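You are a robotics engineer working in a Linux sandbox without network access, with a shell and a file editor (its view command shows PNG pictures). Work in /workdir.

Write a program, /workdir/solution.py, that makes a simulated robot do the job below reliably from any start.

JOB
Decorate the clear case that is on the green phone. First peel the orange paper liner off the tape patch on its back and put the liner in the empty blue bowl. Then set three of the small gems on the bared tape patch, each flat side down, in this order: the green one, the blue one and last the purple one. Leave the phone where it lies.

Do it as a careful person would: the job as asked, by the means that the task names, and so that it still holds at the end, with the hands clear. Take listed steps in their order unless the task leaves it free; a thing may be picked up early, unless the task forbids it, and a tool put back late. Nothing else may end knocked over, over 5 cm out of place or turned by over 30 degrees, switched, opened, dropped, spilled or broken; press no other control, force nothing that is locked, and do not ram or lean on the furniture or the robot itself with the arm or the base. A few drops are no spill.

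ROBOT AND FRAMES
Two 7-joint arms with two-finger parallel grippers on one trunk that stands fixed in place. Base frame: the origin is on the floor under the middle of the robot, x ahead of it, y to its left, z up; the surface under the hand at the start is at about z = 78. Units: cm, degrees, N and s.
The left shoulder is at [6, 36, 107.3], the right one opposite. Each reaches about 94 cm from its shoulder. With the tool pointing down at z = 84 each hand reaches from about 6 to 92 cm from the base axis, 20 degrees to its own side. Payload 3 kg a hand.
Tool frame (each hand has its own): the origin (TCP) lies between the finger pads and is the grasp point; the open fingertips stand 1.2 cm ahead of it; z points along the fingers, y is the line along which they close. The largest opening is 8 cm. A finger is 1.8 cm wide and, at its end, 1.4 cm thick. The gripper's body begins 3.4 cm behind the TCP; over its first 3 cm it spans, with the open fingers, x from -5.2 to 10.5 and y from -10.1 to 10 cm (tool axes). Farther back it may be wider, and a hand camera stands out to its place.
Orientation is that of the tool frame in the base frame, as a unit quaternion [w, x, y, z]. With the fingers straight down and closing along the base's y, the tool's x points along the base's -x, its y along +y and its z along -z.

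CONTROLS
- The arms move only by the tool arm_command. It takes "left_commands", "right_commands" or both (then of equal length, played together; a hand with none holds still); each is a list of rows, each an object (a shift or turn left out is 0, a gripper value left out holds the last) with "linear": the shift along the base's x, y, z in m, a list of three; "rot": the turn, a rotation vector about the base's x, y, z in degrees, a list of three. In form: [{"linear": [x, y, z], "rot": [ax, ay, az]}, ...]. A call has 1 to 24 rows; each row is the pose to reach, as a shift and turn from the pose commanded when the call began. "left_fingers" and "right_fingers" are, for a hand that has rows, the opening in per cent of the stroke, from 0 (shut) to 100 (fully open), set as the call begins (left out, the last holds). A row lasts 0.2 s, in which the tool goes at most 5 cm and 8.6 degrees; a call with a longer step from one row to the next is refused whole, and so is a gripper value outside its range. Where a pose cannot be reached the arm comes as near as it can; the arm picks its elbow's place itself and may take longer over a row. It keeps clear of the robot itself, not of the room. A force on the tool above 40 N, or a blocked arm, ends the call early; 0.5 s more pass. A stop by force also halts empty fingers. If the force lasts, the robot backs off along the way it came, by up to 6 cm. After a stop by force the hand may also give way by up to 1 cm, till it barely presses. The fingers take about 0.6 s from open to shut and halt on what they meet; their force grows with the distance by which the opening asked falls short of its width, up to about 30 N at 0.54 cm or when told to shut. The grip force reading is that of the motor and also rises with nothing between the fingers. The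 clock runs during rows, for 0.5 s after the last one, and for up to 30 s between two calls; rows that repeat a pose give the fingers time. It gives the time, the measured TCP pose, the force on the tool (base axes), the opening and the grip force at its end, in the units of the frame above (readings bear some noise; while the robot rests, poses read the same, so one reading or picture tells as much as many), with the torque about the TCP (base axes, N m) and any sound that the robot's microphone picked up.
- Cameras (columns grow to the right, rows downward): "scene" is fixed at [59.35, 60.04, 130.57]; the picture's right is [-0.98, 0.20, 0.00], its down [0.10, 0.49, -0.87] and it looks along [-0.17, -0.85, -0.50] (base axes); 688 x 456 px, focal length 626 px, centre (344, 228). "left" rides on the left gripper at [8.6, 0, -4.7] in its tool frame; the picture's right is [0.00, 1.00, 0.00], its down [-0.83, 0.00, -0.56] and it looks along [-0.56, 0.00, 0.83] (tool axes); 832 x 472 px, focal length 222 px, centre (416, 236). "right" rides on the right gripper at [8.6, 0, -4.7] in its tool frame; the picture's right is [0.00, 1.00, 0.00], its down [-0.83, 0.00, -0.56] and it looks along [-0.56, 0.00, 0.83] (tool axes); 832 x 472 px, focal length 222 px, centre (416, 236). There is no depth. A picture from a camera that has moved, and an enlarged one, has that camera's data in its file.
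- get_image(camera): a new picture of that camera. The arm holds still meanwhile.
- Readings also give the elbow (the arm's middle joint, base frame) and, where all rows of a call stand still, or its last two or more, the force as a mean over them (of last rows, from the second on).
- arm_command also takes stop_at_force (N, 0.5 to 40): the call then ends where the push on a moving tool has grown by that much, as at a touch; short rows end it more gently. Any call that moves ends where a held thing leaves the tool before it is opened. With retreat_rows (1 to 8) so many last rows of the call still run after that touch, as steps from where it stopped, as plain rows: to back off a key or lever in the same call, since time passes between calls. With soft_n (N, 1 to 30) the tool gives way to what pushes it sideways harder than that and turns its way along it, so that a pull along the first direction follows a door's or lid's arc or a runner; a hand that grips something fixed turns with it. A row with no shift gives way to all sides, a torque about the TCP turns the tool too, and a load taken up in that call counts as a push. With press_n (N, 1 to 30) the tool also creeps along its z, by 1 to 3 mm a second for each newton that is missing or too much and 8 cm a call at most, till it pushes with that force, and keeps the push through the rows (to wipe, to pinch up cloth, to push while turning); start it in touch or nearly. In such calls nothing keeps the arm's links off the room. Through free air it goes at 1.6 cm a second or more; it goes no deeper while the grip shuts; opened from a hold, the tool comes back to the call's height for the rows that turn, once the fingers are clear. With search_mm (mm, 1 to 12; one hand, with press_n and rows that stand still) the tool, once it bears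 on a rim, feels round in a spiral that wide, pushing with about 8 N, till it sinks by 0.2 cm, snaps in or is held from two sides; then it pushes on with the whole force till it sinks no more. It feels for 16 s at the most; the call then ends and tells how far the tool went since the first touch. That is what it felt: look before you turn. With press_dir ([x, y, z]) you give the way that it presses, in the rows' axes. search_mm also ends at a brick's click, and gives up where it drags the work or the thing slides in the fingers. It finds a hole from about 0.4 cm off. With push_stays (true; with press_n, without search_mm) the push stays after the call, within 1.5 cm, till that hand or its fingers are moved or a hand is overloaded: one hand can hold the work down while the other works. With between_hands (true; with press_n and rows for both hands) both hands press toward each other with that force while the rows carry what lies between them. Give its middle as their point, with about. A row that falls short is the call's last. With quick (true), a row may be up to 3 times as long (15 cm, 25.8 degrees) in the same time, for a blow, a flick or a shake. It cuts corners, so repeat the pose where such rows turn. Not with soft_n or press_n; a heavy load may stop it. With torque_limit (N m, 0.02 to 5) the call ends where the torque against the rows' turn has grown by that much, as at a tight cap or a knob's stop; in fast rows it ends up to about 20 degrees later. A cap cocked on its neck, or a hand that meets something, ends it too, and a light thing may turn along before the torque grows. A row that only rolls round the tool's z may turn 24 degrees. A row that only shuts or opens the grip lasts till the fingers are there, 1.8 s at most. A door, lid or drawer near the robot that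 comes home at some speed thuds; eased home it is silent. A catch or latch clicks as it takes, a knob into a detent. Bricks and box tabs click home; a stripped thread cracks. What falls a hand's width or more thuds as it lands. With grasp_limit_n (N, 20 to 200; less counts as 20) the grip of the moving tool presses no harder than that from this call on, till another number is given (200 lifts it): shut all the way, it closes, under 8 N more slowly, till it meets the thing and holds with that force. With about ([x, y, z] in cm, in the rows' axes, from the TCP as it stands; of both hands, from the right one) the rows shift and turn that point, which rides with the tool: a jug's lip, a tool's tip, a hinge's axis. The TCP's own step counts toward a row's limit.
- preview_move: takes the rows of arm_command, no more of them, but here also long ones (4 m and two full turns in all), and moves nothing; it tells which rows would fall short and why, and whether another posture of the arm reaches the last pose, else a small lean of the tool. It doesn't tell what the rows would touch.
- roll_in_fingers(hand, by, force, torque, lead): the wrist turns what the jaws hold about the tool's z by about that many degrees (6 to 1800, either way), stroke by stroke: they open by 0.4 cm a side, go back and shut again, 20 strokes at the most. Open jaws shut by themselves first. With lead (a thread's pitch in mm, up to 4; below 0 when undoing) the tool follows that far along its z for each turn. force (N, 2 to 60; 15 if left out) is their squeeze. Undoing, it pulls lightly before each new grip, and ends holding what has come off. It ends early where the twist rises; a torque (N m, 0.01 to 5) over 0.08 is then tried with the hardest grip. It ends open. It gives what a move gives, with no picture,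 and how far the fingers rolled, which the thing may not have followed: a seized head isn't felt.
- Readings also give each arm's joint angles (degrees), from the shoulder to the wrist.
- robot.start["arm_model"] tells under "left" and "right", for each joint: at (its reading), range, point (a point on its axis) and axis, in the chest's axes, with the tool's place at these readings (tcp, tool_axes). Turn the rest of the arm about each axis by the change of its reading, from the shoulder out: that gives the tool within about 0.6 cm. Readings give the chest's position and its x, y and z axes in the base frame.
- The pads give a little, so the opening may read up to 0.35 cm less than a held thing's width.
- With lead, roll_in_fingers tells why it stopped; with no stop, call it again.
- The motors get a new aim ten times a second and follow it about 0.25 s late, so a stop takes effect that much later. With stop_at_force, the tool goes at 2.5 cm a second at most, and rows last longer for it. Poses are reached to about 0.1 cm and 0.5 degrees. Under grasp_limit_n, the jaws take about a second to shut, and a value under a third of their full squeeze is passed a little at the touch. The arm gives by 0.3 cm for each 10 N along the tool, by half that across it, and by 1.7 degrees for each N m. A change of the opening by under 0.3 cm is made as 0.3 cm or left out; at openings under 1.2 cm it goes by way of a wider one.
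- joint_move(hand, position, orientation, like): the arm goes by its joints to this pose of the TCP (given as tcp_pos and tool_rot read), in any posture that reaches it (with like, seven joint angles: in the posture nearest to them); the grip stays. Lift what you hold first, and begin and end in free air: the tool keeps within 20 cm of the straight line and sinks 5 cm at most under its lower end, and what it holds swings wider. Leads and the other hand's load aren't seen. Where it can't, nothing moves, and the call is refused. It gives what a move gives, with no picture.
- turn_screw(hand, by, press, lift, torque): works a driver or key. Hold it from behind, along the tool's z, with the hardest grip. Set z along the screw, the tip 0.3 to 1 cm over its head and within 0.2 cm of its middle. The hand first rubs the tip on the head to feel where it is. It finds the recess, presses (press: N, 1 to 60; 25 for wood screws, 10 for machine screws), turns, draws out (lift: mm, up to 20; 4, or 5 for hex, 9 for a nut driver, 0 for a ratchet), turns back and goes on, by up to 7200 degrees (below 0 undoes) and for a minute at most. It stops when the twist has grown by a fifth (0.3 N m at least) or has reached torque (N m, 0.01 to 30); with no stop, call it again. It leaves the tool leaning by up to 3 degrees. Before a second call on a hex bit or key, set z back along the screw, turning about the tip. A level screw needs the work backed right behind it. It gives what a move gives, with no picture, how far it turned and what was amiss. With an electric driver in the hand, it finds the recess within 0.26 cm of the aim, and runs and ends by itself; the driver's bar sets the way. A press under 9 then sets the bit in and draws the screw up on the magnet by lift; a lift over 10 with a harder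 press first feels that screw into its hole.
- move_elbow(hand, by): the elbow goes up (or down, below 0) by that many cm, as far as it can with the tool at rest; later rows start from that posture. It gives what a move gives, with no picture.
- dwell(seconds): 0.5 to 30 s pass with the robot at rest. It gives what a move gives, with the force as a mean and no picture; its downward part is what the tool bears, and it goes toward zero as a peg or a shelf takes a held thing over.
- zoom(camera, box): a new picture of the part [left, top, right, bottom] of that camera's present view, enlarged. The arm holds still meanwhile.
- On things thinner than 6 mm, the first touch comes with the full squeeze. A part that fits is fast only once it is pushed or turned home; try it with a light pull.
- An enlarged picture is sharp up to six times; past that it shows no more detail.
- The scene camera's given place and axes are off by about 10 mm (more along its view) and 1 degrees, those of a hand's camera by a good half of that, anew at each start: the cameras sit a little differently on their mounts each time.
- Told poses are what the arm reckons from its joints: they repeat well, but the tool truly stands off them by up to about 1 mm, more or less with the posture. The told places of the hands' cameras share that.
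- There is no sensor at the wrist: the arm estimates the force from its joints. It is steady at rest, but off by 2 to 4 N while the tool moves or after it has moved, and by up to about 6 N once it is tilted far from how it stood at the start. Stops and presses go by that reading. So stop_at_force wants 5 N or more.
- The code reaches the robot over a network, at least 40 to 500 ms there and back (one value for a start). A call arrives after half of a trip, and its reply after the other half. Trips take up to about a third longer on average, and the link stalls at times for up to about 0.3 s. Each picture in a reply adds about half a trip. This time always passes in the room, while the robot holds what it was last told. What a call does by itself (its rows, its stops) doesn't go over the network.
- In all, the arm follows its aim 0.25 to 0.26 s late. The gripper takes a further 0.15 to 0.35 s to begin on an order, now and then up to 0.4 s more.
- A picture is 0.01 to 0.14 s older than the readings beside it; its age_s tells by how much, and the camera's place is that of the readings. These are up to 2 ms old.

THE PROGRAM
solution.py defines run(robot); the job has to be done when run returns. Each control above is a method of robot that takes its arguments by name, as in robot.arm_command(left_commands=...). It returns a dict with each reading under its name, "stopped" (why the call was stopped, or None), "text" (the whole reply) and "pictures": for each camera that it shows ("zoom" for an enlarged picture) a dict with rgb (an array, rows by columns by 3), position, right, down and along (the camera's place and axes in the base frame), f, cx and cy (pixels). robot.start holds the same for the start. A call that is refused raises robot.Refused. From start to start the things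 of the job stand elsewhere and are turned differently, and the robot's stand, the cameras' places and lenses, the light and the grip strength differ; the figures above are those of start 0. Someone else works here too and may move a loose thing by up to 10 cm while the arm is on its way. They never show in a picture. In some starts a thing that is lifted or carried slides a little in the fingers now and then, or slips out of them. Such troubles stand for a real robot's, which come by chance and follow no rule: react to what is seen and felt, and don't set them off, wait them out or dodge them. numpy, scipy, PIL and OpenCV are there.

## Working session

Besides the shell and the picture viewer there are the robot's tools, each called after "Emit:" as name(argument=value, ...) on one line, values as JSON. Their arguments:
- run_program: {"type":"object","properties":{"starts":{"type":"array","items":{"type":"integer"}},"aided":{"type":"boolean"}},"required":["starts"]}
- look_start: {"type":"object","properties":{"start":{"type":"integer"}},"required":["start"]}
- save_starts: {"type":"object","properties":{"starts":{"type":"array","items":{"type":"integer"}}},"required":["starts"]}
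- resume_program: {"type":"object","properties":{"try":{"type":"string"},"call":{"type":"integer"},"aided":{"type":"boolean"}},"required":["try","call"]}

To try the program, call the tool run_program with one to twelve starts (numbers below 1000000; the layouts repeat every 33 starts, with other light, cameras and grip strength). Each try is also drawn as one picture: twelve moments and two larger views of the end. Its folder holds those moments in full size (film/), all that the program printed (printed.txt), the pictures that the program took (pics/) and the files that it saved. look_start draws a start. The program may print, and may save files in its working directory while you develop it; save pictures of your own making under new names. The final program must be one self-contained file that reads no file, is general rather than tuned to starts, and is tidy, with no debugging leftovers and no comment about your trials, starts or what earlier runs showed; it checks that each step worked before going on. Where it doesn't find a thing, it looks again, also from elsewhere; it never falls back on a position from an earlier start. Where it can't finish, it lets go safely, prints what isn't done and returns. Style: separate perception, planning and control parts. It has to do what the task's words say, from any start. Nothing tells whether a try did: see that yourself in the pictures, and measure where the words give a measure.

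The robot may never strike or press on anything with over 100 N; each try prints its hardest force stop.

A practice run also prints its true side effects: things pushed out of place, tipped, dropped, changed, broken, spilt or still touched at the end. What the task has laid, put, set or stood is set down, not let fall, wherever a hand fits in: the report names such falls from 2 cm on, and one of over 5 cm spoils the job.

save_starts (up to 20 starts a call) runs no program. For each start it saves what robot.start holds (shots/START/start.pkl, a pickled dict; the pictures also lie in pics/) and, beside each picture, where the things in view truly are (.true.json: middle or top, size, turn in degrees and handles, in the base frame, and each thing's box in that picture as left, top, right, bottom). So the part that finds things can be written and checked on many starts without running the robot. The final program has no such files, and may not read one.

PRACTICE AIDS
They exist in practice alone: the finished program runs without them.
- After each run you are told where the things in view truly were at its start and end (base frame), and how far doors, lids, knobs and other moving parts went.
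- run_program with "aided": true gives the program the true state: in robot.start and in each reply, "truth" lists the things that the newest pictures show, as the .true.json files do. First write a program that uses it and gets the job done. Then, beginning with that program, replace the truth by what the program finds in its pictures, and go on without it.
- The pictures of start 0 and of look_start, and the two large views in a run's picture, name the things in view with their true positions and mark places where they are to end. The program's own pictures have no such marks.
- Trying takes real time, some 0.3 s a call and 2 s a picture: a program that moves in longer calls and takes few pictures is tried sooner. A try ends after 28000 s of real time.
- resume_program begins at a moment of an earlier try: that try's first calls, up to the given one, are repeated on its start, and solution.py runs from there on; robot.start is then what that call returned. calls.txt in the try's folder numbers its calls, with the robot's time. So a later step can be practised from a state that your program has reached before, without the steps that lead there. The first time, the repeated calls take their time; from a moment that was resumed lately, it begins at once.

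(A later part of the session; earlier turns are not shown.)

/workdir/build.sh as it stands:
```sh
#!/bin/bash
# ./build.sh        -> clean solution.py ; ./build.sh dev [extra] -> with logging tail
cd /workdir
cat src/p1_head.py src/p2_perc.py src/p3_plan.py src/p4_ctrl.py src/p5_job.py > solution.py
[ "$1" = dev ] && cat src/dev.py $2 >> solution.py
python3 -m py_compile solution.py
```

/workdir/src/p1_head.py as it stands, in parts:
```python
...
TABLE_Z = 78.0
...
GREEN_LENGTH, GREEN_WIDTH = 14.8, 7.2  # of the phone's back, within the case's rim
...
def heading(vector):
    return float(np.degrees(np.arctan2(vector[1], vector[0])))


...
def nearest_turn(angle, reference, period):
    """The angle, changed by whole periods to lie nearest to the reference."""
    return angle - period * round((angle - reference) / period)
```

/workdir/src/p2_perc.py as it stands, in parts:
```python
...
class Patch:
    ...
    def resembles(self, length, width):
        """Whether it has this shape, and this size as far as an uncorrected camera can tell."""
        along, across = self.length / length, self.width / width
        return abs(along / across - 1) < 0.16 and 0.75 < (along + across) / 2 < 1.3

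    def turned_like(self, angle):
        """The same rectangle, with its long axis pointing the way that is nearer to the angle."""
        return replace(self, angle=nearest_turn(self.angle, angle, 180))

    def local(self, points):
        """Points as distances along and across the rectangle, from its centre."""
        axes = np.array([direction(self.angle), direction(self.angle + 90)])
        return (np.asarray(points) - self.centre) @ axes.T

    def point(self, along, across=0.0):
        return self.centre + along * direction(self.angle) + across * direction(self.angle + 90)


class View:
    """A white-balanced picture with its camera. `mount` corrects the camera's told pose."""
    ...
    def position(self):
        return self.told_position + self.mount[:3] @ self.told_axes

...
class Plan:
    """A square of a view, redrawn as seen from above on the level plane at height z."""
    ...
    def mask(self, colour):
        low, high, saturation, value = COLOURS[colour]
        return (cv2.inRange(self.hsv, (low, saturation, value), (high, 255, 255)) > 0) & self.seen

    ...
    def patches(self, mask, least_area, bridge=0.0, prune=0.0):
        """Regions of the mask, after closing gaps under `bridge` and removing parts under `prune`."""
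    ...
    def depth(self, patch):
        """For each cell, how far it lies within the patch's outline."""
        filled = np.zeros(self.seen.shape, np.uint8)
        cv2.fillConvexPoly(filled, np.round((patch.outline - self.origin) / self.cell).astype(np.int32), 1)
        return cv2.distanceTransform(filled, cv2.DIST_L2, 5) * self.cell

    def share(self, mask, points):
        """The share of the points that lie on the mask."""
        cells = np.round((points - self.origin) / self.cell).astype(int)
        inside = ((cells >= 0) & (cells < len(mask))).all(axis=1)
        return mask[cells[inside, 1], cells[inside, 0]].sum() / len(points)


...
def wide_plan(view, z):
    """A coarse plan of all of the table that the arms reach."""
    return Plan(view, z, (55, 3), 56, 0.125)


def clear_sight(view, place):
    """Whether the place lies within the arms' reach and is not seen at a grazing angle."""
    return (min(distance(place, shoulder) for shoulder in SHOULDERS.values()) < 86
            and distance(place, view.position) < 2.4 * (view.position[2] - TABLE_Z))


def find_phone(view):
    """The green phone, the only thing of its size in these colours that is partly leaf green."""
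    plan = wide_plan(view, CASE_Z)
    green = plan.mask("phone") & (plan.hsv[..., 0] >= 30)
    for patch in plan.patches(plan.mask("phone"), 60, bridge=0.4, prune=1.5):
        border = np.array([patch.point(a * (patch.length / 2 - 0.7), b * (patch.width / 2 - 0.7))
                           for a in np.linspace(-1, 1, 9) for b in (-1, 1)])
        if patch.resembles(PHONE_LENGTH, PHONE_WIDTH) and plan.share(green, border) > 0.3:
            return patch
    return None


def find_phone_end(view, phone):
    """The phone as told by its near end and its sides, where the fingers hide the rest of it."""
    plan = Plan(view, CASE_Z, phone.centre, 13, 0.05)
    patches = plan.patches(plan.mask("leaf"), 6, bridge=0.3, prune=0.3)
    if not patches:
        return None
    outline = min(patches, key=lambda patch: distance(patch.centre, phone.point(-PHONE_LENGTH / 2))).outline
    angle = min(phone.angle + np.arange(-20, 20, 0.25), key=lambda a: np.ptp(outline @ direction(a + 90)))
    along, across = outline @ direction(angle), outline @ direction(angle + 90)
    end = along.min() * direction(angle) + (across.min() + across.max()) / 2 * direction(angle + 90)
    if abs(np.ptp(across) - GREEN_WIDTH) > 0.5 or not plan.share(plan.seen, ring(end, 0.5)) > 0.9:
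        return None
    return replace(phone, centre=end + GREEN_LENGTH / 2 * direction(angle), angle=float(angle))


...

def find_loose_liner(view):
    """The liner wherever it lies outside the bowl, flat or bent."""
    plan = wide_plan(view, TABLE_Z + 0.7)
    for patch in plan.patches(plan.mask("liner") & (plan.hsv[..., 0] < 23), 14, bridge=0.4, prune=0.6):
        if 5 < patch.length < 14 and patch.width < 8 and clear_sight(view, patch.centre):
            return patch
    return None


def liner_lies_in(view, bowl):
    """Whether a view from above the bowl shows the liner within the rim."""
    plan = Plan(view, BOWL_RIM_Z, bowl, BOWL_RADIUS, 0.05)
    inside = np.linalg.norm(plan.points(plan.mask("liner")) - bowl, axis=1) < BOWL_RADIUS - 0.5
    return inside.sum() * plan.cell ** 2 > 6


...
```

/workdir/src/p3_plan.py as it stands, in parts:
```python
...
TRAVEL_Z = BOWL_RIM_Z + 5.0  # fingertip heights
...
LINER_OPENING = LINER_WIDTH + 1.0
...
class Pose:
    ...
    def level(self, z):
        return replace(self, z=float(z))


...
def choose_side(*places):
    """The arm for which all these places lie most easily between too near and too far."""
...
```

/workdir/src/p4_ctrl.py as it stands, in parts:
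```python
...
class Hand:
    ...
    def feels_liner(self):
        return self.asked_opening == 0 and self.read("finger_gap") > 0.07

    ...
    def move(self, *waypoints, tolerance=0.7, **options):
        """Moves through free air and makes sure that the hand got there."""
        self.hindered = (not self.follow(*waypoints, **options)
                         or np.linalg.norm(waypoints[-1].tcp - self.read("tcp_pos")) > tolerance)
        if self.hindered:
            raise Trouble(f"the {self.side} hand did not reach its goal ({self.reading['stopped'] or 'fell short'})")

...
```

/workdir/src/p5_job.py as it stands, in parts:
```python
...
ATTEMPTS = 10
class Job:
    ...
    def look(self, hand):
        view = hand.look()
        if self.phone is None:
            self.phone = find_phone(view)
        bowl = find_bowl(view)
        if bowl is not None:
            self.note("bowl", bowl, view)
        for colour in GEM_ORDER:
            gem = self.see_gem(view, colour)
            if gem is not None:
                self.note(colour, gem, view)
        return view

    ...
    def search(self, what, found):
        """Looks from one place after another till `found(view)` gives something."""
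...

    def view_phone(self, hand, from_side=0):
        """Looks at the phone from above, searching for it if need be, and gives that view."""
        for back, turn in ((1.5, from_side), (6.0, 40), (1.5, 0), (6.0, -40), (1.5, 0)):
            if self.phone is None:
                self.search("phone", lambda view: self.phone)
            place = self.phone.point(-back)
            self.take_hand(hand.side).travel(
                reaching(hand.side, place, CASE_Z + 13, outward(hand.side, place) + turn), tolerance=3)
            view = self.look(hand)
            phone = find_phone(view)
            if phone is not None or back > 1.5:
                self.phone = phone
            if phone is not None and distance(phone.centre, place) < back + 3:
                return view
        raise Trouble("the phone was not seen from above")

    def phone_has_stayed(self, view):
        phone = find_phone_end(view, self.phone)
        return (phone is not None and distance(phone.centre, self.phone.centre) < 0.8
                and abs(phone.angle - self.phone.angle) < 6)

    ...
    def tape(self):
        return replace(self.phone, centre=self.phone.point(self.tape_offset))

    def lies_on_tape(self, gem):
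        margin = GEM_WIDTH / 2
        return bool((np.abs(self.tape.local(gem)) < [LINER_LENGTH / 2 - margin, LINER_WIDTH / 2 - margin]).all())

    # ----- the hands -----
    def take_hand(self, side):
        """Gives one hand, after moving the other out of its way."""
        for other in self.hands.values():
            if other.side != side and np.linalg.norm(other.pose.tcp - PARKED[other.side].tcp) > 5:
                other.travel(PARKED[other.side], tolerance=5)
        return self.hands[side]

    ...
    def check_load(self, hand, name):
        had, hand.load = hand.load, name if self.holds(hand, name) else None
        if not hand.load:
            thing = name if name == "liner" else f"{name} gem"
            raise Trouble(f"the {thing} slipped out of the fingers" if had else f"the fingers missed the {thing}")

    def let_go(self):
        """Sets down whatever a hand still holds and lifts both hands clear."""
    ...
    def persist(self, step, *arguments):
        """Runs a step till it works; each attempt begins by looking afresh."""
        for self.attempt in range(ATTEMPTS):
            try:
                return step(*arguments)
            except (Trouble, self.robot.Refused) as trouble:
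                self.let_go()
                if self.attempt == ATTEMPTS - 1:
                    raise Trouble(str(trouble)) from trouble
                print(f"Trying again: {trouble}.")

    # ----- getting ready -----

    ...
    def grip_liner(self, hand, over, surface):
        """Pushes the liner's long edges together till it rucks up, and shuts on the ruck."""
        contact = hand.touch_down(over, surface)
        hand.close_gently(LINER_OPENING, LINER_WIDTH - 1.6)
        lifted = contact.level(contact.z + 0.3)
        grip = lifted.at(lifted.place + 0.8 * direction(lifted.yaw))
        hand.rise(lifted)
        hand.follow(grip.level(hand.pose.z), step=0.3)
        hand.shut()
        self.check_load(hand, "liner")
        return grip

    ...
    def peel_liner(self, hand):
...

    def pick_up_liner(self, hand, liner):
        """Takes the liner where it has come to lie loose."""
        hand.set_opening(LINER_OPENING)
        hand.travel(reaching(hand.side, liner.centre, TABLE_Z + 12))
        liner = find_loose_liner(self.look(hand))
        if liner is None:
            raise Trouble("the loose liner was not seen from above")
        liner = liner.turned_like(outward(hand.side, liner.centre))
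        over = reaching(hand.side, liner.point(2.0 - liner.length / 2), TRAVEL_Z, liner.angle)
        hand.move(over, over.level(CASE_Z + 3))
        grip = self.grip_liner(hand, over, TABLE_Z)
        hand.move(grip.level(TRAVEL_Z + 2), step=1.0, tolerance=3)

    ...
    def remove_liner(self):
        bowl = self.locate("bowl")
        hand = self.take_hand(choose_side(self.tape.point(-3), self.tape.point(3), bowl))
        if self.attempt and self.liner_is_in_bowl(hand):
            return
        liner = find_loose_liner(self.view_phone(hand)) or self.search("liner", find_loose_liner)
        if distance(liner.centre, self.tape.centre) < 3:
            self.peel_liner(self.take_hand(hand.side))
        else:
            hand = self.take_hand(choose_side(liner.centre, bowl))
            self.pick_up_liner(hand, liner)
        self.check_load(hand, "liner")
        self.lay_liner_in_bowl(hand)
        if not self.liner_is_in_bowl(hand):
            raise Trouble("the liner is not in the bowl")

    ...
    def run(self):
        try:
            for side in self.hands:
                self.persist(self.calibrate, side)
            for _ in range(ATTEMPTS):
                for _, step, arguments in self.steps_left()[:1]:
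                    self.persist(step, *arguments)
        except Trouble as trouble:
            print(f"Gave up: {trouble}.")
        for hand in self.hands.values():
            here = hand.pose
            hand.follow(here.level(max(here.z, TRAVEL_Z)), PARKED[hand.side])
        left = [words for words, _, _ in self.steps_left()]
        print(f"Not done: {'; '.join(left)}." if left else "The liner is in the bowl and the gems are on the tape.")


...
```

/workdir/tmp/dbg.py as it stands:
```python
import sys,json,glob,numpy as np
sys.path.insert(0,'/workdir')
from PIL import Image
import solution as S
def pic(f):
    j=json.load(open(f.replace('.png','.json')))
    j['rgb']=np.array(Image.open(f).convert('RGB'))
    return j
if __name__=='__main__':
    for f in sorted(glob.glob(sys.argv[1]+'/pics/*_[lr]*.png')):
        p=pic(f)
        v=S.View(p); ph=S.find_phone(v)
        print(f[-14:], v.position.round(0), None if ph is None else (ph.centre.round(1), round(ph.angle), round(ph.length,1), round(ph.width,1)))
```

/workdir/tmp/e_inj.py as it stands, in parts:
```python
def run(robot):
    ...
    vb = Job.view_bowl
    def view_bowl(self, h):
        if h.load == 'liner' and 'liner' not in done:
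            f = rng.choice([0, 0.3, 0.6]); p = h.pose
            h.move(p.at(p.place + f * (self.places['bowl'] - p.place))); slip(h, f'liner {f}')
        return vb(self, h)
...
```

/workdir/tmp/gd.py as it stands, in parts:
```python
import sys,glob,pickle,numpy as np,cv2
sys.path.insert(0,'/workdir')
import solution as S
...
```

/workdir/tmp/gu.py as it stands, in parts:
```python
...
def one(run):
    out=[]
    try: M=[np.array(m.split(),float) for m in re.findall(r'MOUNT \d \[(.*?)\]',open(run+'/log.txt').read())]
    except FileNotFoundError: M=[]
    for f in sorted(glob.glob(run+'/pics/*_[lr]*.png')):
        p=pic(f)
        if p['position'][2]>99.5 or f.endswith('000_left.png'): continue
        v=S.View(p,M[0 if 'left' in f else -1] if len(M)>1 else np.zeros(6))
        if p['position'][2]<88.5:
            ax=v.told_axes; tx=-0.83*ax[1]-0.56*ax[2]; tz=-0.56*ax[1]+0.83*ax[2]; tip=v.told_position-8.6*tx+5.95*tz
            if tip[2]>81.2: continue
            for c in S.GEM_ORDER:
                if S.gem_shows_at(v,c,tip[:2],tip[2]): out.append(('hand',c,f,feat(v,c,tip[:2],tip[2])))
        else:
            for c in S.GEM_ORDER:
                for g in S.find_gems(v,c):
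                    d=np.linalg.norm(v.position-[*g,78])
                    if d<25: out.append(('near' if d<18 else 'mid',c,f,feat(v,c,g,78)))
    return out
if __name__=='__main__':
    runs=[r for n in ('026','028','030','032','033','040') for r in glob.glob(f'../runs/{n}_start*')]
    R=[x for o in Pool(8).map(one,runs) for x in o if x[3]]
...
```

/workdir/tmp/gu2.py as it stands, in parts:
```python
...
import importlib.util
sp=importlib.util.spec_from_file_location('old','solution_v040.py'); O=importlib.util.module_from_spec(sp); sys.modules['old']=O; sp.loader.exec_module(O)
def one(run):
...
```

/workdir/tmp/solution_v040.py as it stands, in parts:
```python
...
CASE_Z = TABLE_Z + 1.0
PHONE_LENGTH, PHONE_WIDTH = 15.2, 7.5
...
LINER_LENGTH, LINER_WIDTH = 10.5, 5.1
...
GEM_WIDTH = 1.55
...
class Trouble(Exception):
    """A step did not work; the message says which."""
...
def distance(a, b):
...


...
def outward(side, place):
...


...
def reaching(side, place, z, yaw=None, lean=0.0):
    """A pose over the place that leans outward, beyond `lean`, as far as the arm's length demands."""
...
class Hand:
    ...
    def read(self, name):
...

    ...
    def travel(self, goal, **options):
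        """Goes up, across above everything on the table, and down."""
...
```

View /workdir/tmp/m.png

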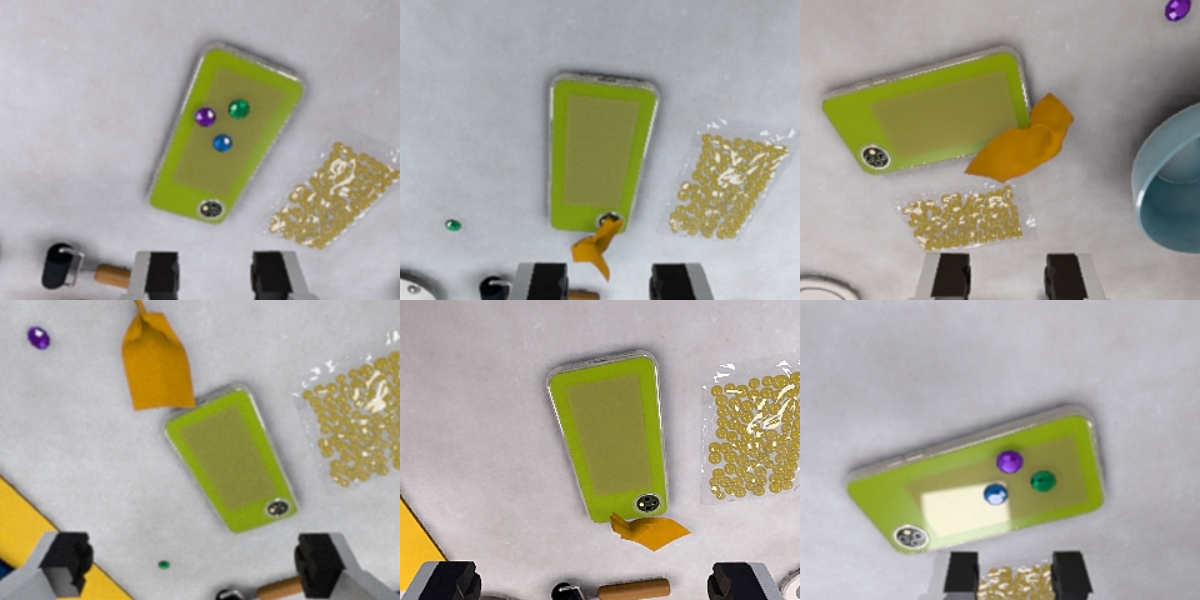

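```bash
cd /workdir && python3 - <<'E'
s=open('src/p2_perc.py').read()
old=s[s.index("def find_phone(view)"):s.index("def find_phone_end(")]
new='''def find_phone(view):
    """The green phone: with the liner on it or, where that overhangs, by its leaf-green back alone."""
    plan = wide_plan(view, CASE_Z)
    green = plan.mask("phone") & (plan.hsv[..., 0] >= 30)
    for patch in (plan.patches(plan.mask("phone"), 60, bridge=0.4, prune=1.5)
                  + plan.patches(plan.mask("leaf"), 20, bridge=0.4, prune=0.3)):
        border = np.array([patch.point(a * (patch.length / 2 - 0.7), b * (patch.width / 2 - 0.7))
                           for a in np.linspace(-1, 1, 9) for b in (-1, 1)])
        if patch.resembles(PHONE_LENGTH, PHONE_WIDTH) and plan.share(green, border) > 0.3:
            return patch
    return None


'''
s=s.replace(old,new); open('src/p2_perc.py','w').write(s)
s=open('src/p5_job.py').read()
old=s[s.index("    def view_phone(self"):s.index("    def phone_has_stayed")]
new='''    def view_phone(self, hand, from_side=0):
        """Looks at the phone from above, searching for it if need be, and gives that view."""
        for back, turn in ((1.5, from_side), (6.0, 40), (1.5, 0), (6.0, -40), (1.5, 0)):
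            place = self.phone.point(-back)
            self.take_hand(hand.side).travel(
                reaching(hand.side, place, CASE_Z + 13, outward(hand.side, place) + turn), tolerance=3)
            view = self.look(hand)
            phone = find_phone(view)
            if phone is not None:
                self.phone = phone
                if distance(phone.centre, place) < back + 3:
                    return view
            elif back > 1.5:
                self.phone = self.search("phone", find_phone)
        raise Trouble("the phone was not seen from above")

'''
s=s.replace(old,new)
s=s.replace('''        if self.phone is None:
            self.look(hand)
        self.view_phone(hand)
''','''        self.phone = self.phone or find_phone(hand.look()) or self.search("phone", find_phone)
        self.view_phone(hand)
''')
s=s.replace('''        if self.phone is None:
            self.phone = find_phone(view)
        bowl =''','''        bowl =''')
s=s.replace('''        margin = GEM_WIDTH / 2
        return bool((np.abs(self.tape.local(gem)) < [LINER_LENGTH / 2 - margin, LINER_WIDTH / 2 - margin]).all())
''','''        return bool((np.abs(self.tape.local(gem)) < [LINER_LENGTH / 2, LINER_WIDTH / 2]).all())
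''')
s=s.replace('''        except Trouble as trouble:
            print(f"Gave up: {trouble}.")
''','''        except Exception as trouble:
            print(f"Gave up: {trouble}.")
            self.let_go()
''')
s=s.replace('''                self.let_go()
                if self.attempt == ATTEMPTS - 1:
                    raise Trouble(str(trouble)) from trouble
                print(f"Trying again: {trouble}.")
''','''                if self.attempt == ATTEMPTS - 1:
                    raise
                print(f"Trying again: {trouble}.")
                self.let_go()
''')
open('src/p5_job.py','w').write(s)
E
./build.sh; cd tmp; cat > t2.py <<'E'
from gu import *
import importlib.util
sp=importlib.util.spec_from_file_location('old','solution_v040.py'); O=importlib.util.module_from_spec(sp); sys.modules['old']=O; sp.loader.exec_module(O)
def one(run):
    out=[];ref=None;P=[]
    try: M=[np.array(m.split(),float) for m in re.findall(r'MOUNT \d \[(.*?)\]',open(run+'/log.txt').read())]
    except FileNotFoundError: M=[]
    for f in sorted(glob.glob(run+'/pics/*_[lr]*.png')):
        v=S.View(pic(f),M[0 if 'left' in f else -1] if len(M)>1 else np.zeros(6))
        a,b=S.find_phone(v),O.find_phone(v)
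        if a is not None: P.append((a,b is None,f,v.position[2]))
        plan=S.wide_plan(v,78.7)
        for p in plan.patches(plan.mask("liner") & (plan.hsv[..., 0] < 23), 5, bridge=0.4, prune=0.6):
            if 4<p.length<14 and p.width<8 and S.clear_sight(v,p.centre): out.append((p.centre.round(),round(p.area),f,S.Plan(v,78.7,p.centre,8,0.16).rgb))
    ref=np.median([p[0].centre for p in P if not p[1]],axis=0)
    return [(round(S.distance(p[0].centre,ref),1),round(p[0].length,1),round(p[0].width,1),round(p[3]),p[2][8:]) for p in P if p[1]],[o for o in out if S.distance(o[0],ref)>3]
if __name__=='__main__':
    runs=[r for n in ('032','033','050') for r in glob.glob(f'../runs/{n}_start*')]
    R=Pool(8).map(one,runs); N=sorted(x for r in R for x in r[0]); print(len(N),N[len(N)//2],*N[-6:],sep='\n')
    L=[x for r in R for x in r[1] if x[1]<16]; print(len(L)); tiles=[]
    for x in L[::max(1,len(L)//47)][:48]:
        t=x[3].copy(); cv2.putText(t,f"{x[1]}",(2,12),0,0.45,(255,0,0),1); tiles.append(t)
    while len(tiles)%12: tiles.append(np.zeros_like(tiles[0]))
    cv2.imwrite('m.png',np.vstack([np.hstack(tiles[i:i+12]) for i in range(0,len(tiles),12)])[...,::-1])
E
python3 t2.py
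```

```text
198
(0.5, 14.8, 7.3, 101, '050_start21/pics/330_right.png')
(1.2, 14.9, 7.1, 109, '050_start21/pics/176_left.png')
(1.2, 14.9, 7.1, 109, '050_start21/pics/264_left.png')
(1.3, 12.6, 7.2, 87, '050_start7/pics/372_right.png')
(1.4, 12.7, 7.3, 96, '033_start22/pics/105_right.png')
(1.5, 13.2, 6.8, 104, '050_start14/pics/131_right.png')
(2.8, 11.2, 5.8, 91, '033_start20/pics/181_left.png')
345
```

View /workdir/tmp/m.png

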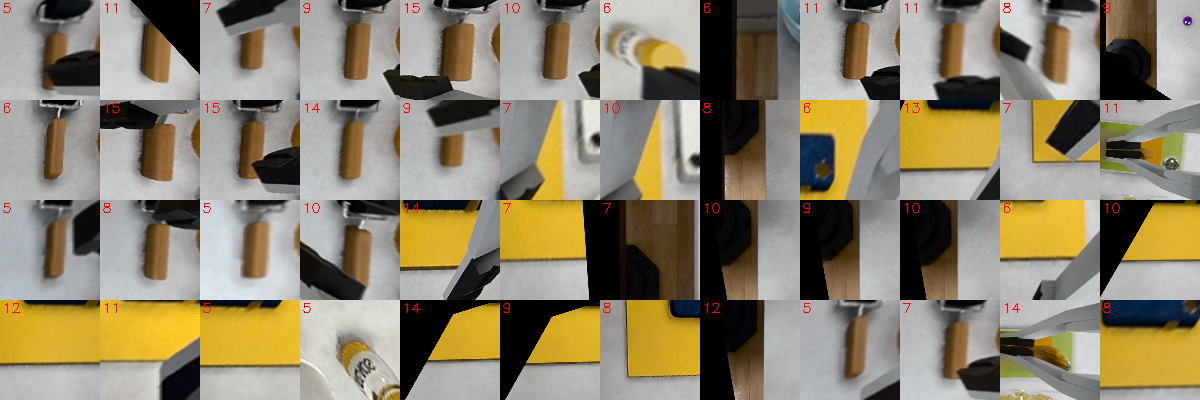

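```bash
cd /workdir/tmp; cat > t3.py <<'E'
from gu import *
def one(run):
    out=[];P=[]
    for f in sorted(glob.glob(run+'/pics/*_[lr]*.png')):
        v=S.View(pic(f))
        if v.position[2]<94: continue
        a=S.find_phone(v)
        if a is not None: P.append(a.centre)
        plan=S.wide_plan(v,78.7); m=plan.mask("liner")
        hsv=cv2.cvtColor(plan.rgb.astype(np.float32)/255,cv2.COLOR_RGB2HSV)
        for p in plan.patches(m & (plan.hsv[..., 0] < 23), 5, bridge=0.4, prune=0.6):
            if 4<p.length<14 and p.width<8 and S.clear_sight(v,p.centre):
                k=(plan.depth(p)>0.2)&m; h=np.median(hsv[k],axis=0); out.append((*p.centre,p.area,h[0]/2,h[1]*255,h[2]*255))
    ref=np.median(P,axis=0); out=np.array(out); out[:,:2]-=ref
    return out,run
if __name__=='__main__':
    import matplotlib; matplotlib.use('Agg'); import matplotlib.pyplot as plt
    runs=[r for n in ('028','030','032','033','040','050') for r in glob.glob(f'../runs/{n}_start*')]
    R=Pool(8).map(one,runs); pickle.dump(R,open('lin.pkl','wb'))
    A=np.vstack([r[0] for r in R]); on=np.hypot(A[:,0]+1.3,A[:,1])<3; handle=np.hypot(A[:,0]-20,A[:,1])<8; board=(A[:,1]<-19)&(A[:,0]>-16)
    f,a=plt.subplots(figsize=(9,5),dpi=80)
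    for k,c in ((on,'r'),(handle,'b'),(board,'y'),(~(on|handle|board),'k')): a.scatter(A[k,3],A[k,4],s=6,c=c)
    plt.savefig('m.png')
E
python3 t3.py
```

```text
Traceback (most recent call last):
  File "/workdir/tmp/t3.py", line 17, in <module>
    import matplotlib; matplotlib.use('Agg'); import matplotlib.pyplot as plt
    ^^^^^^^^^^^^^^^^^
ModuleNotFoundError: No module named 'matplotlib'
```

View /workdir/tmp/m.png

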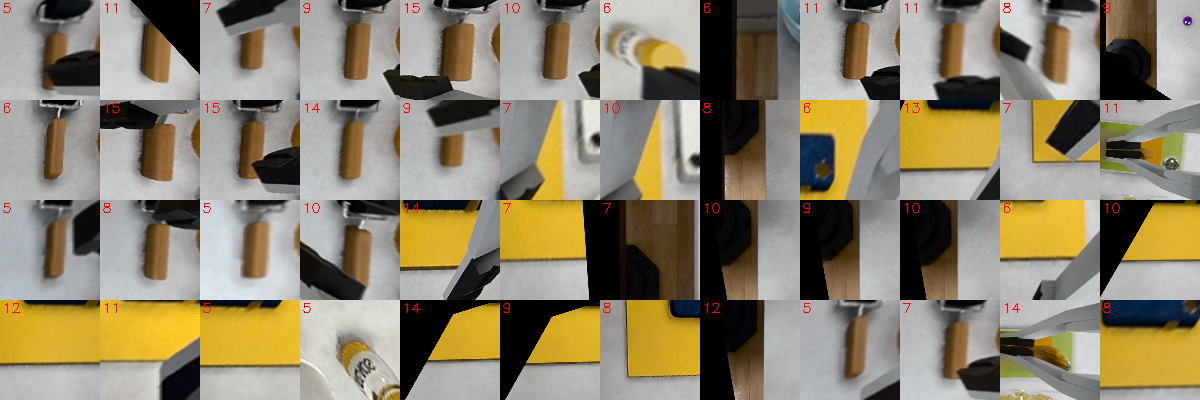

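```bash
cd /workdir/tmp; python3 - <<'E'
s=open('t3.py').read()
s=s.replace("    import matplotlib; matplotlib.use('Agg'); import matplotlib.pyplot as plt\n","")
s=s[:s.index("    f,a=plt")]+'''    for k,c in ((on,'on phone'),(handle,'handle'),(board,'board'),(~(on|handle|board),'other')):
        print(c,k.sum(),'H',np.percentile(A[k,3],[0,1,10,50,90,99,100]).round(1),'S',np.percentile(A[k,4],[0,1,10,50,90,99,100]).round())
    ok=(A[:,3]>17)&(A[:,3]<21.6)&(A[:,4]>200)
    for a,run in R:
        if '050' in run: continue
        k=(a[:,3]>17)&(a[:,3]<21.6)&(a[:,4]>200)&(np.hypot(a[:,0]+1.3,a[:,1])>4)
        if k.any(): print(run[8:],np.unique((a[k,:2]/8).round()*8,axis=0).astype(int).tolist(),end='; ')
'''
open('t3.py','w').write(s)
E
python3 t3.py
```

```text
on phone 536 H [19.8 20.1 20.4 20.7 20.9 21.2 21.3] S [228. 235. 246. 255. 255. 255. 255.]
handle 251 H [16.1 16.2 16.5 16.9 17.3 17.6 18. ] S [180. 181. 184. 191. 199. 205. 206.]
board 181 H [19.  19.1 22.3 22.4 22.5 22.5 22.5] S [183. 185. 192. 201. 213. 248. 250.]
other 610 H [15.6 15.9 16.7 20.4 21.  21.5 22. ] S [175. 179. 185. 246. 255. 255. 255.]
028_start14 [[-24, 8], [-16, 8]]; 028_start17 [[-32, 8], [0, -16]]; 028_start27 [[-32, -8]]; 028_start6 [[-24, -32]]; 028_start10 [[-32, -8], [-16, -32]]; 028_start2 [[-32, -8], [-24, -8]]; 030_start10 [[-32, -16], [-24, -16], [-8, -40], [-8, -32]]; 030_start11 [[-24, -24]]; 030_start14 [[-24, 8], [-16, 8], [-16, 24]]; 030_start9 [[16, 0]]; 030_start27 [[-32, -8], [-24, -8]]; 030_start8 [[-16, -40], [16, 0]]; 030_start7 [[-40, -32], [-24, -32], [-8, -32]]; 032_start12 [[-24, -24], [-8, -56]]; 032_start16 [[-24, -32]]; 032_start15 [[-32, -24], [-24, -40]]; 032_start9 [[-24, -40], [-16, -56], [16, 0]]; 032_start13 [[-24, -8], [-16, 0]]; 032_start5 [[-24, -32]]; 033_start23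 [[-24, -40], [-24, -32], [-16, -56]]; 033_start20 [[-32, -16], [-16, -56], [16, 0]]; 033_start19 [[-24, -48], [-24, -32]]; 033_start22 [[-24, -8]]; 033_start18 [[-24, -24]]; 033_start24 [[-16, -8], [-8, -8]]; 033_start21 [[-32, 0], [-32, 8], [-24, 0], [24, 40]]; 040_start29 [[-24, -24], [0, -48]]; 040_start61 [[-32, -40], [-32, -32], [-16, -48]]; 040_start31 [[-24, -32], [-16, -32], [-8, -24], [16, 40]]; 040_start32 [[-32, 0], [-32, 8]]; 040_start26 [[-24, -32], [-24, -24], [-8, -56]]; 040_start30 [[-24, -8], [24, 0]]; 040_start25 [[-24, -16]]; 
```

```bash
cd /workdir && grep -h "op0.00" runs/03[023]_start*/log.txt | grep -o "gap [0-9.]*" | sort -k2 -n | sed -n '1p;$p' ; python3 - <<'E'
s=open('src/p2_perc.py').read()
old=s[s.index("def find_loose_liner("):s.index("def liner_lies_in(")]
new='''def find_liner(view, start, goal):
    """The liner, flat or crumpled, where it lies at the start or near the way from there to the goal."""
    plan = wide_plan(view, TABLE_Z + 0.7)
    liners = []
    for patch in plan.patches(plan.mask("liner") & (plan.hsv[..., 0] < 23), 6, bridge=0.4, prune=0.6):
        hue, saturation, _ = np.median(plan.hsv[plan.depth(patch) > 0.2], axis=0)
        detour = distance(start, patch.centre) + distance(patch.centre, goal) - distance(start, goal)
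        if hue >= 19 and saturation > 215 and 4 < patch.length < 14 and patch.width < 8 and detour < 28:
            liners.append(patch)
    return min(liners, key=lambda patch: distance(patch.centre, start), default=None)


'''
s=s.replace(old,new); open('src/p2_perc.py','w').write(s)
s=open('src/p5_job.py').read()
old=s[s.index("    def pick_up_liner(self"):s.index("    def view_bowl(")]
new='''    def pick_up_liner(self, hand, expected):
        """Takes the liner where it has come to lie loose, by the part that is farther from the phone."""
        hand.travel(reaching(hand.side, expected, TABLE_Z + 12), opening=LINER_OPENING, tolerance=3)
        liner = find_liner(self.look(hand), expected, expected)
        if liner is None:
            raise Trouble("the loose liner was not seen from above")
        liner = liner.turned_like(heading(liner.centre - self.phone.centre))
        place = liner.point((0.25, 0.1, 0.35)[self.attempt % 3] * liner.length)
        yaw = nearest_turn(liner.angle, outward(hand.side, place), 180)
        over = reaching(hand.side, place, TRAVEL_Z, yaw)
        hand.move(over, over.level(CASE_Z + 3))
        grip = self.grip_liner(hand, over, TABLE_Z)
        hand.move(grip.level(TRAVEL_Z + 2), step=1.0, tolerance=3)

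'''
s=s.replace(old,new)
old=s[s.index("        liner = find_loose_liner(self.view_phone(hand))"):s.index('        self.check_load(hand, "liner")\n        self.lay_liner_in_bowl')]
new='''        liner = (find_liner(self.view_phone(hand), self.tape.centre, bowl)
                 or self.search("liner", lambda view: find_liner(view, self.tape.centre, bowl)))
        if distance(liner.centre, self.tape.centre) < 3:
            self.peel_liner(self.take_hand(hand.side))
        else:
            hand = self.take_hand(choose_side(liner.centre, bowl))
            self.pick_up_liner(hand, liner.centre)
'''
s=s.replace(old,new); open('src/p5_job.py','w').write(s)
s=open('src/p4_ctrl.py').read()
s=s.replace('self.asked_opening == 0 and self.read("finger_gap") > 0.07','self.asked_opening == 0 and 0.07 < self.read("finger_gap") < 1.5')
open('src/p4_ctrl.py','w').write(s)
s=open('src/p2_perc.py').read()
old=s[s.index("def find_phone(view)"):s.index("def find_phone_end(")]
new='''def find_phone(view):
    """The green phone: with the liner on it or, where that overhangs, by its leaf-green back alone."""
    plan = wide_plan(view, CASE_Z)
    green = plan.mask("phone") & (plan.hsv[..., 0] >= 30)
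    backs = [patch for patch in plan.patches(plan.mask("leaf"), 20, bridge=0.4, prune=0.3)
             if abs(patch.length - GREEN_LENGTH) < 0.7]
    for patch in plan.patches(plan.mask("phone"), 60, bridge=0.4, prune=1.5) + backs:
        border = np.array([patch.point(a * (patch.length / 2 - 0.7), b * (patch.width / 2 - 0.7))
                           for a in np.linspace(-1, 1, 9) for b in (-1, 1)])
        if patch.resembles(PHONE_LENGTH, PHONE_WIDTH) and plan.share(green, border) > 0.3:
            return patch
    return None


'''
s=s.replace(old,new); open('src/p2_perc.py','w').write(s)
E
grep -h "op0.00" runs/03[023]_start*/log.txt | grep -o "gap [0-9.]*" | sort -k2 -n | tr '\n' ' '; sed -i 's/^SEED, MODES = .*/SEED, MODES = 0, ["mid", "edge", "flip"]/' tmp/e_inj.py; ./build.sh dev tmp/e_inj.py
```

```text
gap 0.14
gap 0.2
gap 0.14 gap 0.15 gap 0.15 gap 0.15 gap 0.16 gap 0.16 gap 0.17 gap 0.17 gap 0.17 gap 0.17 gap 0.17 gap 0.17 gap 0.18 gap 0.18 gap 0.18 gap 0.18 gap 0.19 gap 0.19 gap 0.19 gap 0.2 
```

Emit:
run_program(starts=[10,14,17,21], aided=true)

```text
start 10: the program ran to its end; ended at 626 s after 316 calls; force stops 0; side effects: gem was dropped, not set down; picture: runs/051_start10/film.png
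truly, at the start (base frame, cm): orange tape liner middle [68.6, 4.9, 79.0], its own corners [[63.2, 7.1, 79.0], [63.5, 2.0, 79.0], [74.0, 2.8, 79.0], [73.6, 7.9, 79.0]], 100% lying open; soaking bowl middle [40.0, -7.0, 81.0], turned -3.0 degrees; flat-back gem middle [79.9, -7.7, 78.2], turned 61.0 degrees; taped case back top [68.7, 5.0, 79.0], turned -86.0 degrees; flat-back gem middle [59.5, 25.4, 78.2], turned 160.0 degrees; flat-back gem middle [36.3, 9.7, 78.2], turned -42.0 degrees; spoon middle [60.5, 41.0, 78.9], turned -82.0 degrees; denim phone case middle [72.0, -28.5, 78.9], turned -89.0 degrees; yellow backdrop board middle [71.5, -33.5, 78.2], turned -91.0 degrees; denim pocket middle [67.2, -41.2, 78.6], its own corners [[63.0, -37.6, 78.5], [62.3, -43.6, 78.5], [67.2, -44.8, 78.8], [68.1, -37.6, 78.7]], 77% lying open; bead bowl middle [74.0, 41.0, 80.8], turned -90.0 degrees; water bead pouch middle [69.7, 16.4, 78.6]; brass jeans button middle [77.0, -41.5, 78.6], turned -90.0 degrees; clear phone case middle [69.9, 5.1, 78.5], turned -86.0 degrees; phone middle [69.9, 5.1, 78.5], turned -86.0 degrees; loaded glue stick middle [69.8, -61.4, 90.7], slid to 0.0 (shut 0.0, open 4.6)
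truly, at the end (base frame, cm): orange tape liner middle [38.8, -6.7, 80.4], its own corners [[38.0, -2.3, 81.0], [39.3, -3.1, 79.2], [37.5, -10.9, 80.5], [41.9, -11.0, 81.2]], 49% lying open; soaking bowl middle [40.0, -7.0, 81.0], turned -3.0 degrees; flat-back gem middle [65.6, 5.0, 79.3], turned 148.0 degrees; taped case back top [68.6, 5.1, 79.0], turned -87.0 degrees; flat-back gem middle [67.5, 7.5, 79.3], turned 178.0 degrees; flat-back gem middle [45.5, -7.3, 78.2], turned -177.0 degrees; glue gun plug middle [60.0, -74.2, 93.4], turned 180.0 degrees; loaded glue stick middle [69.8, -61.4, 90.7], slid to 0.0 (shut 0.0, open 4.6)
truly, parts that move: loaded glue stick slides from 0 (shut) to 46 (open) mm: 0 at the start, 0 to 0 on the way, 0 at the end; rubber roll turns from 0 (shut) to 360 (open) degrees: 0 at the start, 0 to 0 on the way, 0 at the end; phone power key slides from 0 (shut) to 0 (open) mm: -0 at the start, -0 to -0 on the way, -0 at the end; power key cover slides from 0 (shut) to 1 (open) mm: -0 at the start, -0 to -0 on the way, -0 at the end; phone volume up key slides from 0 (shut) to 0 (open) mm: -0 at the start, -0 to -0 on the way, -0 at the end; phone volume down key slides from 0 (shut) to 0 (open) mm: -0 at the start, -0 to -0 on the way, -0 at the end; volume up key cover slides from 0 (shut) to 1 (open) mm: -0 at the start, -0 to -0 on the way, -0 at the end; volume down key cover slides from 0 (shut) to 1 (open) mm: -0 at the start, -0 to -0 on the way, -0 at the end
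INJECT liner 0.0 [73.7  4.2 92.3]
Trying again: the liner slipped out of the fingers.
INJECT green mid [71.2 -0.1 80.2]
Trying again: the green gem slipped out of the fingers.
Trying again: the green gem has moved.
INJECT blue edge [67.6  7.5 80.4]
Trying again: the blue gem slipped out of the fingers.
Trying again: the blue gem has moved.
INJECT purple flip [48.  -4.  87.5]
Trying again: injected.
Trying again: the purple gem is not where it was seen.
Trying again: the purple gem is not where it was seen.
Trying again: the purple gem is not where it was seen.
Trying again: the purple gem is not where it was seen.
Trying again: the purple gem is not where it was seen.
Trying again: the purple gem is not where it was seen.
Trying again: the purple gem is not where it was seen.
Trying again: the purple gem is not where it was seen.
Gave up: the purple gem is not where it was seen.
Not done: set the purple gem on the tape.

start 14: the program ran to its end; ended at 219 s after 142 calls; force stops 1, the hardest at 40 N; side effects: none; picture: runs/051_start14/film.png
truly, at the start (base frame, cm): orange tape liner middle [58.6, 4.9, 79.0], its own corners [[53.1, 7.1, 79.0], [53.5, 2.0, 79.0], [64.0, 2.8, 79.0], [63.6, 7.9, 79.0]], 100% lying open; soaking bowl middle [38.9, 11.2, 81.0], turned -68.0 degrees; flat-back gem middle [62.4, -10.2, 78.2], turned 16.0 degrees; taped case back top [58.7, 5.0, 79.0], turned -86.0 degrees; flat-back gem middle [24.5, 19.8, 78.2], turned -154.0 degrees; flat-back gem middle [42.0, 0.0, 78.2], turned -71.0 degrees; bead bowl middle [64.0, 41.0, 80.8], turned -90.0 degrees; spoon middle [50.5, 41.0, 78.9], turned -82.0 degrees; water bead pouch middle [59.7, 16.4, 78.6]; denim phone case middle [62.0, -28.5, 78.9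], turned -89.0 degrees; dry beads jar lid middle [81.0, 44.0, 83.0], turned -90.0 degrees; dry beads jar middle [81.0, 44.0, 80.6], turned -90.0 degrees; charging pad middle [83.0, 28.5, 78.4], turned -90.0 degrees; yellow backdrop board middle [61.5, -33.5, 78.2], turned -91.0 degrees; clear phone case middle [59.9, 5.1, 78.5], turned -86.0 degrees; phone middle [59.9, 5.1, 78.5], turned -86.0 degrees
truly, at the end (base frame, cm): orange tape liner middle [55.0, 6.7, 79.7], its own corners [[51.4, 8.6, 78.6], [50.7, 7.9, 79.0], [57.8, 2.0, 80.0], [60.5, 6.3, 79.2]], 77% lying open; soaking bowl middle [38.9, 11.2, 81.0], turned -68.0 degrees; flat-back gem middle [62.4, -10.2, 78.2], turned 16.0 degrees; taped case back top [58.6, 5.3, 79.0], turned -87.0 degrees; flat-back gem middle [24.5, 19.8, 78.2], turned -154.0 degrees; flat-back gem middle [42.0, 0.0, 78.2], turned -71.0 degrees; loaded glue stick middle [59.8, -61.4, 90.7], slid to 0.0 (shut 0.0, open 4.6); glue gun plug middle [50.0, -74.2, 93.4], turned 180.0 degrees; glue gun middle [63.2, -60.8, 84.2], turned 10.0 degrees; spoon middle [50.5, 41.0, 78.9], turned -82.0 degrees; denim pocket middle [57.2, -41.1, 78.6], its own corners [[53.0, -37.6, 78.5], [52.3, -43.6, 78.5], [57.2, -44.8, 78.8], [58.1, -37.6, 78.7]], 77% lying open; bead bowl middle [64.0, 41.0, 80.8], turned -90.0 degrees
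truly, parts that move: loaded glue stick slides from 0 (shut) to 46 (open) mm: 0 at the start, 0 to 0 on the way, 0 at the end; glue gun switch slides from 0 (shut) to 8 (open) mm: -0 at the start, -0 to -0 on the way, -0 at the end; rubber roll turns from 0 (shut) to 360 (open) degrees: 0 at the start, 0 to 0 on the way, 0 at the end; phone power key slides from 0 (shut) to 0 (open) mm: -0 at the start, -0 to -0 on the way, -0 at the end; glue gun trigger slides from 0 (shut) to 11 (open) mm: -0 at the start, -0 to -0 on the way, -0 at the end; phone volume down key slides from 0 (shut) to 0 (open) mm: -0 at the start, -0 to -0 on the way, -0 at the end
INJECT liner 0.6 [48.7  8.5 92.3]
Trying again: the liner slipped out of the fingers.
Trying again: the phone has moved.
Trying again: the phone has moved.
Trying again: the phone has moved.
Trying again: the phone has moved.
Trying again: the phone has moved.
Trying again: the phone has moved.
Trying again: the phone has moved.
Trying again: the phone has moved.
Gave up: the phone has moved.
Not done: put the liner in the bowl; set the green gem on the tape; set the blue gem on the tape; set the purple gem on the tape.

start 17: the program ran to its end; ended at 815 s after 492 calls; force stops 1, the hardest at 40 N; side effects: none; picture: runs/051_start17/film.png
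truly, at the start (base frame, cm): orange tape liner middle [68.6, 9.9, 79.0], its own corners [[63.2, 12.1, 79.0], [63.5, 7.0, 79.0], [74.0, 7.8, 79.0], [73.6, 12.9, 79.0]], 100% lying open; soaking bowl middle [38.9, 14.8, 81.0], turned 119.0 degrees; flat-back gem middle [79.7, -3.1, 78.2], turned -8.0 degrees; taped case back top [68.7, 10.0, 79.0], turned -86.0 degrees; flat-back gem middle [45.7, 41.0, 78.2], turned 172.0 degrees; flat-back gem middle [52.9, 1.7, 78.2], turned 157.0 degrees; spoon middle [60.5, 46.0, 78.9], turned -82.0 degrees; bead bowl middle [74.0, 46.0, 80.8], turned -90.0 degrees; clear phone case middle [69.9, 10.1, 78.5], turned -86.0 degrees; phone middle [69.9, 10.1, 78.5], turned -86.0 degrees; water bead pouch middle [69.7, 21.4, 78.6]; denim phone case middle [72.0, -23.5, 78.9], turned -89.0 degrees; yellow backdrop board middle [71.5, -28.5, 78.2], turned -91.0 degrees; denim pocket middle [67.2, -36.2, 78.6], its own corners [[63.0, -32.6, 78.5], [62.3, -38.6, 78.5], [67.2, -39.8, 78.8], [68.1, -32.6, 78.7]], 77% lying open; kitchen scale tare button middle [71.4, 73.5, 79.9], slid to -0.0 (shut 0.0, open 0.2); dry beads jar lid middle [91.0, 49.0, 83.0], turned -90.0 degrees
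truly, at the end (base frame, cm): orange tape liner middle [38.1, 15.5, 80.5], its own corners [[34.0, 16.3, 80.7], [35.5, 16.4, 83.3], [43.4, 16.8, 80.2], [41.8, 12.2, 78.7]], 72% lying open; soaking bowl middle [38.9, 14.8, 81.0], turned 119.0 degrees; flat-back gem middle [74.1, 8.9, 79.3], turned 86.0 degrees; taped case back top [69.2, 9.7, 79.0], turned -85.0 degrees; flat-back gem middle [66.3, 9.4, 79.3], turned -14.0 degrees; flat-back gem middle [69.0, 9.7, 79.3], turned 150.0 degrees; left filming lamp switch middle [42.8, -70.9, 110.3], turned to 7.0 degrees (shut -7.0, open 7.0); glue gun plug middle [60.0, -69.2, 93.4], turned 180.0 degrees; loaded glue stick middle [69.8, -56.4, 90.7], slid to 0.0 (shut 0.0, open 4.6); spoon middle [60.5, 46.0, 78.9], turned -82.0 degrees; glue gun switch middle [75.6, -55.4, 89.0], slid to -0.0 (shut 0.0, open 0.8)
truly, parts that move: kitchen scale tare button slides from 0 (shut) to 2 (open) mm: -0 at the start, -0 to -0 on the way, -0 at the end; loaded glue stick slides from 0 (shut) to 46 (open) mm: 0 at the start, 0 to 0 on the way, 0 at the end; glue gun switch slides from 0 (shut) to 8 (open) mm: -0 at the start, -0 to -0 on the way, -0 at the end; rubber roll turns from 0 (shut) to 360 (open) degrees: 0 at the start, 0 to 0 on the way, 0 at the end; phone power key slides from 0 (shut) to 0 (open) mm: -0 at the start, -0 to -0 on the way, -0 at the end; phone volume up key slides from 0 (shut) to 0 (open) mm: -0 at the start, -0 to -0 on the way, -0 at the end; phone volume down key slides from 0 (shut) to 0 (open) mm: -0 at the start, -0 to -0 on the way, -0 at the end; volume up key cover slides from 0 (shut) to 1 (open) mm: -0 at the start, -0 to -0 on the way, -0 at the end
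INJECT liner 0.6 [52.7 12.5 92.3]
Trying again: the liner slipped out of the fingers.
INJECT green edge [71.9  7.8 80.4]
Trying again: the green gem slipped out of the fingers.
Trying again: the green gem has moved.
Trying again: the green gem was not lying flat side down.
Trying again: the green gem was not lying flat side down.
Trying again: the green gem was not lying flat side down.
INJECT blue flip [48.  26.  87.5]
Trying again: injected.
Trying again: the blue gem has moved.
Trying again: the blue gem was not lying flat side down.
Trying again: the blue gem was not lying flat side down.
INJECT purple mid [61.   6.5 80.1]
Trying again: the purple gem slipped out of the fingers.
Trying again: the purple gem has moved.
The liner is in the bowl and the gems are on the tape.

start 21: the program ran to its end; ended at 778 s after 342 calls; force stops 0; side effects: none; picture: runs/051_start21/film.png
truly, at the start (base frame, cm): orange tape liner middle [68.6, -0.1, 79.0], its own corners [[63.1, 2.1, 79.0], [63.5, -3.0, 79.0], [74.0, -2.2, 79.0], [73.6, 2.9, 79.0]], 100% lying open; soaking bowl middle [40.1, 0.9, 81.0], turned 96.0 degrees; flat-back gem middle [55.1, -7.3, 78.2], turned 114.0 degrees; taped case back top [68.7, 0.0, 79.0], turned -86.0 degrees; flat-back gem middle [43.3, 23.3, 78.2], turned -68.0 degrees; flat-back gem middle [36.6, 13.5, 78.2], turned 115.0 degrees; spoon middle [60.5, 36.0, 78.9], turned -82.0 degrees; bead bowl middle [74.0, 36.0, 80.8], turned -90.0 degrees; clear phone case middle [69.9, 0.1, 78.5], turned -86.0 degrees; phone middle [69.9, 0.1, 78.5], turned -86.0 degrees; denim phone case middle [72.0, -33.5, 78.9], turned -89.0 degrees; water bead pouch middle [69.7, 11.4, 78.6]; yellow backdrop board middle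 [71.5, -38.5, 78.2], turned -91.0 degrees; dry beads jar lid middle [91.0, 39.0, 83.0], turned -90.0 degrees; rubber roll middle [90.5, -8.5, 79.3], turned to 0.0 degrees (shut 0.0, open 360.0); denim pocket middle [67.2, -46.1, 78.6], its own corners [[63.0, -42.6, 78.5], [62.3, -48.6, 78.5], [67.2, -49.8, 78.8], [68.1, -42.6, 78.7]], 77% lying open
truly, at the end (base frame, cm): orange tape liner middle [38.8, 1.1, 79.8], its own corners [[36.7, 4.4, 80.4], [36.5, 3.2, 79.5], [39.4, -2.1, 79.1], [40.5, 1.0, 81.1]], 21% lying open; soaking bowl middle [40.1, 0.9, 81.0], turned 96.0 degrees; flat-back gem middle [55.1, -7.3, 78.2], turned 114.0 degrees; taped case back top [68.7, -0.3, 79.0], turned -87.0 degrees; flat-back gem middle [43.3, 23.3, 78.2], turned -68.0 degrees; flat-back gem middle [36.6, 13.5, 78.2], turned 115.0 degrees; loaded glue stick middle [69.8, -66.4, 90.7], slid to 0.0 (shut 0.0, open 4.6); glue gun plug middle [60.0, -79.2, 93.4], turned 180.0 degrees
truly, parts that move: rubber roll turns from 0 (shut) to 360 (open) degrees: 0 at the start, 0 to 0 on the way, 0 at the end; loaded glue stick slides from 0 (shut) to 46 (open) mm: 0 at the start, 0 to 0 on the way, 0 at the end; phone power key slides from 0 (shut) to 0 (open) mm: -0 at the start, -0 to -0 on the way, -0 at the end; power key cover slides from 0 (shut) to 1 (open) mm: -0 at the start, -0 to -0 on the way, -0 at the end; phone volume down key slides from 0 (shut) to 0 (open) mm: -0 at the start, -0 to -0 on the way, -0 at the end
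INJECT liner 0.0 [73.6  1.2 92.4]
Trying again: the liner slipped out of the fingers.
Trying again: the liner is not in the bowl.
Trying again: the liner was not found.
Trying again: the liner is not in the bowl.
Trying again: the loose liner was not seen from above.
Trying again: the loose liner was not seen from above.
Trying again: the loose liner was not seen from above.
Trying again: the loose liner was not seen from above.
Trying again: the loose liner was not seen from above.
Gave up: the loose liner was not seen from above.
Not done: put the liner in the bowl; set the green gem on the tape; set the blue gem on the tape; set the purple gem on the tape.
```

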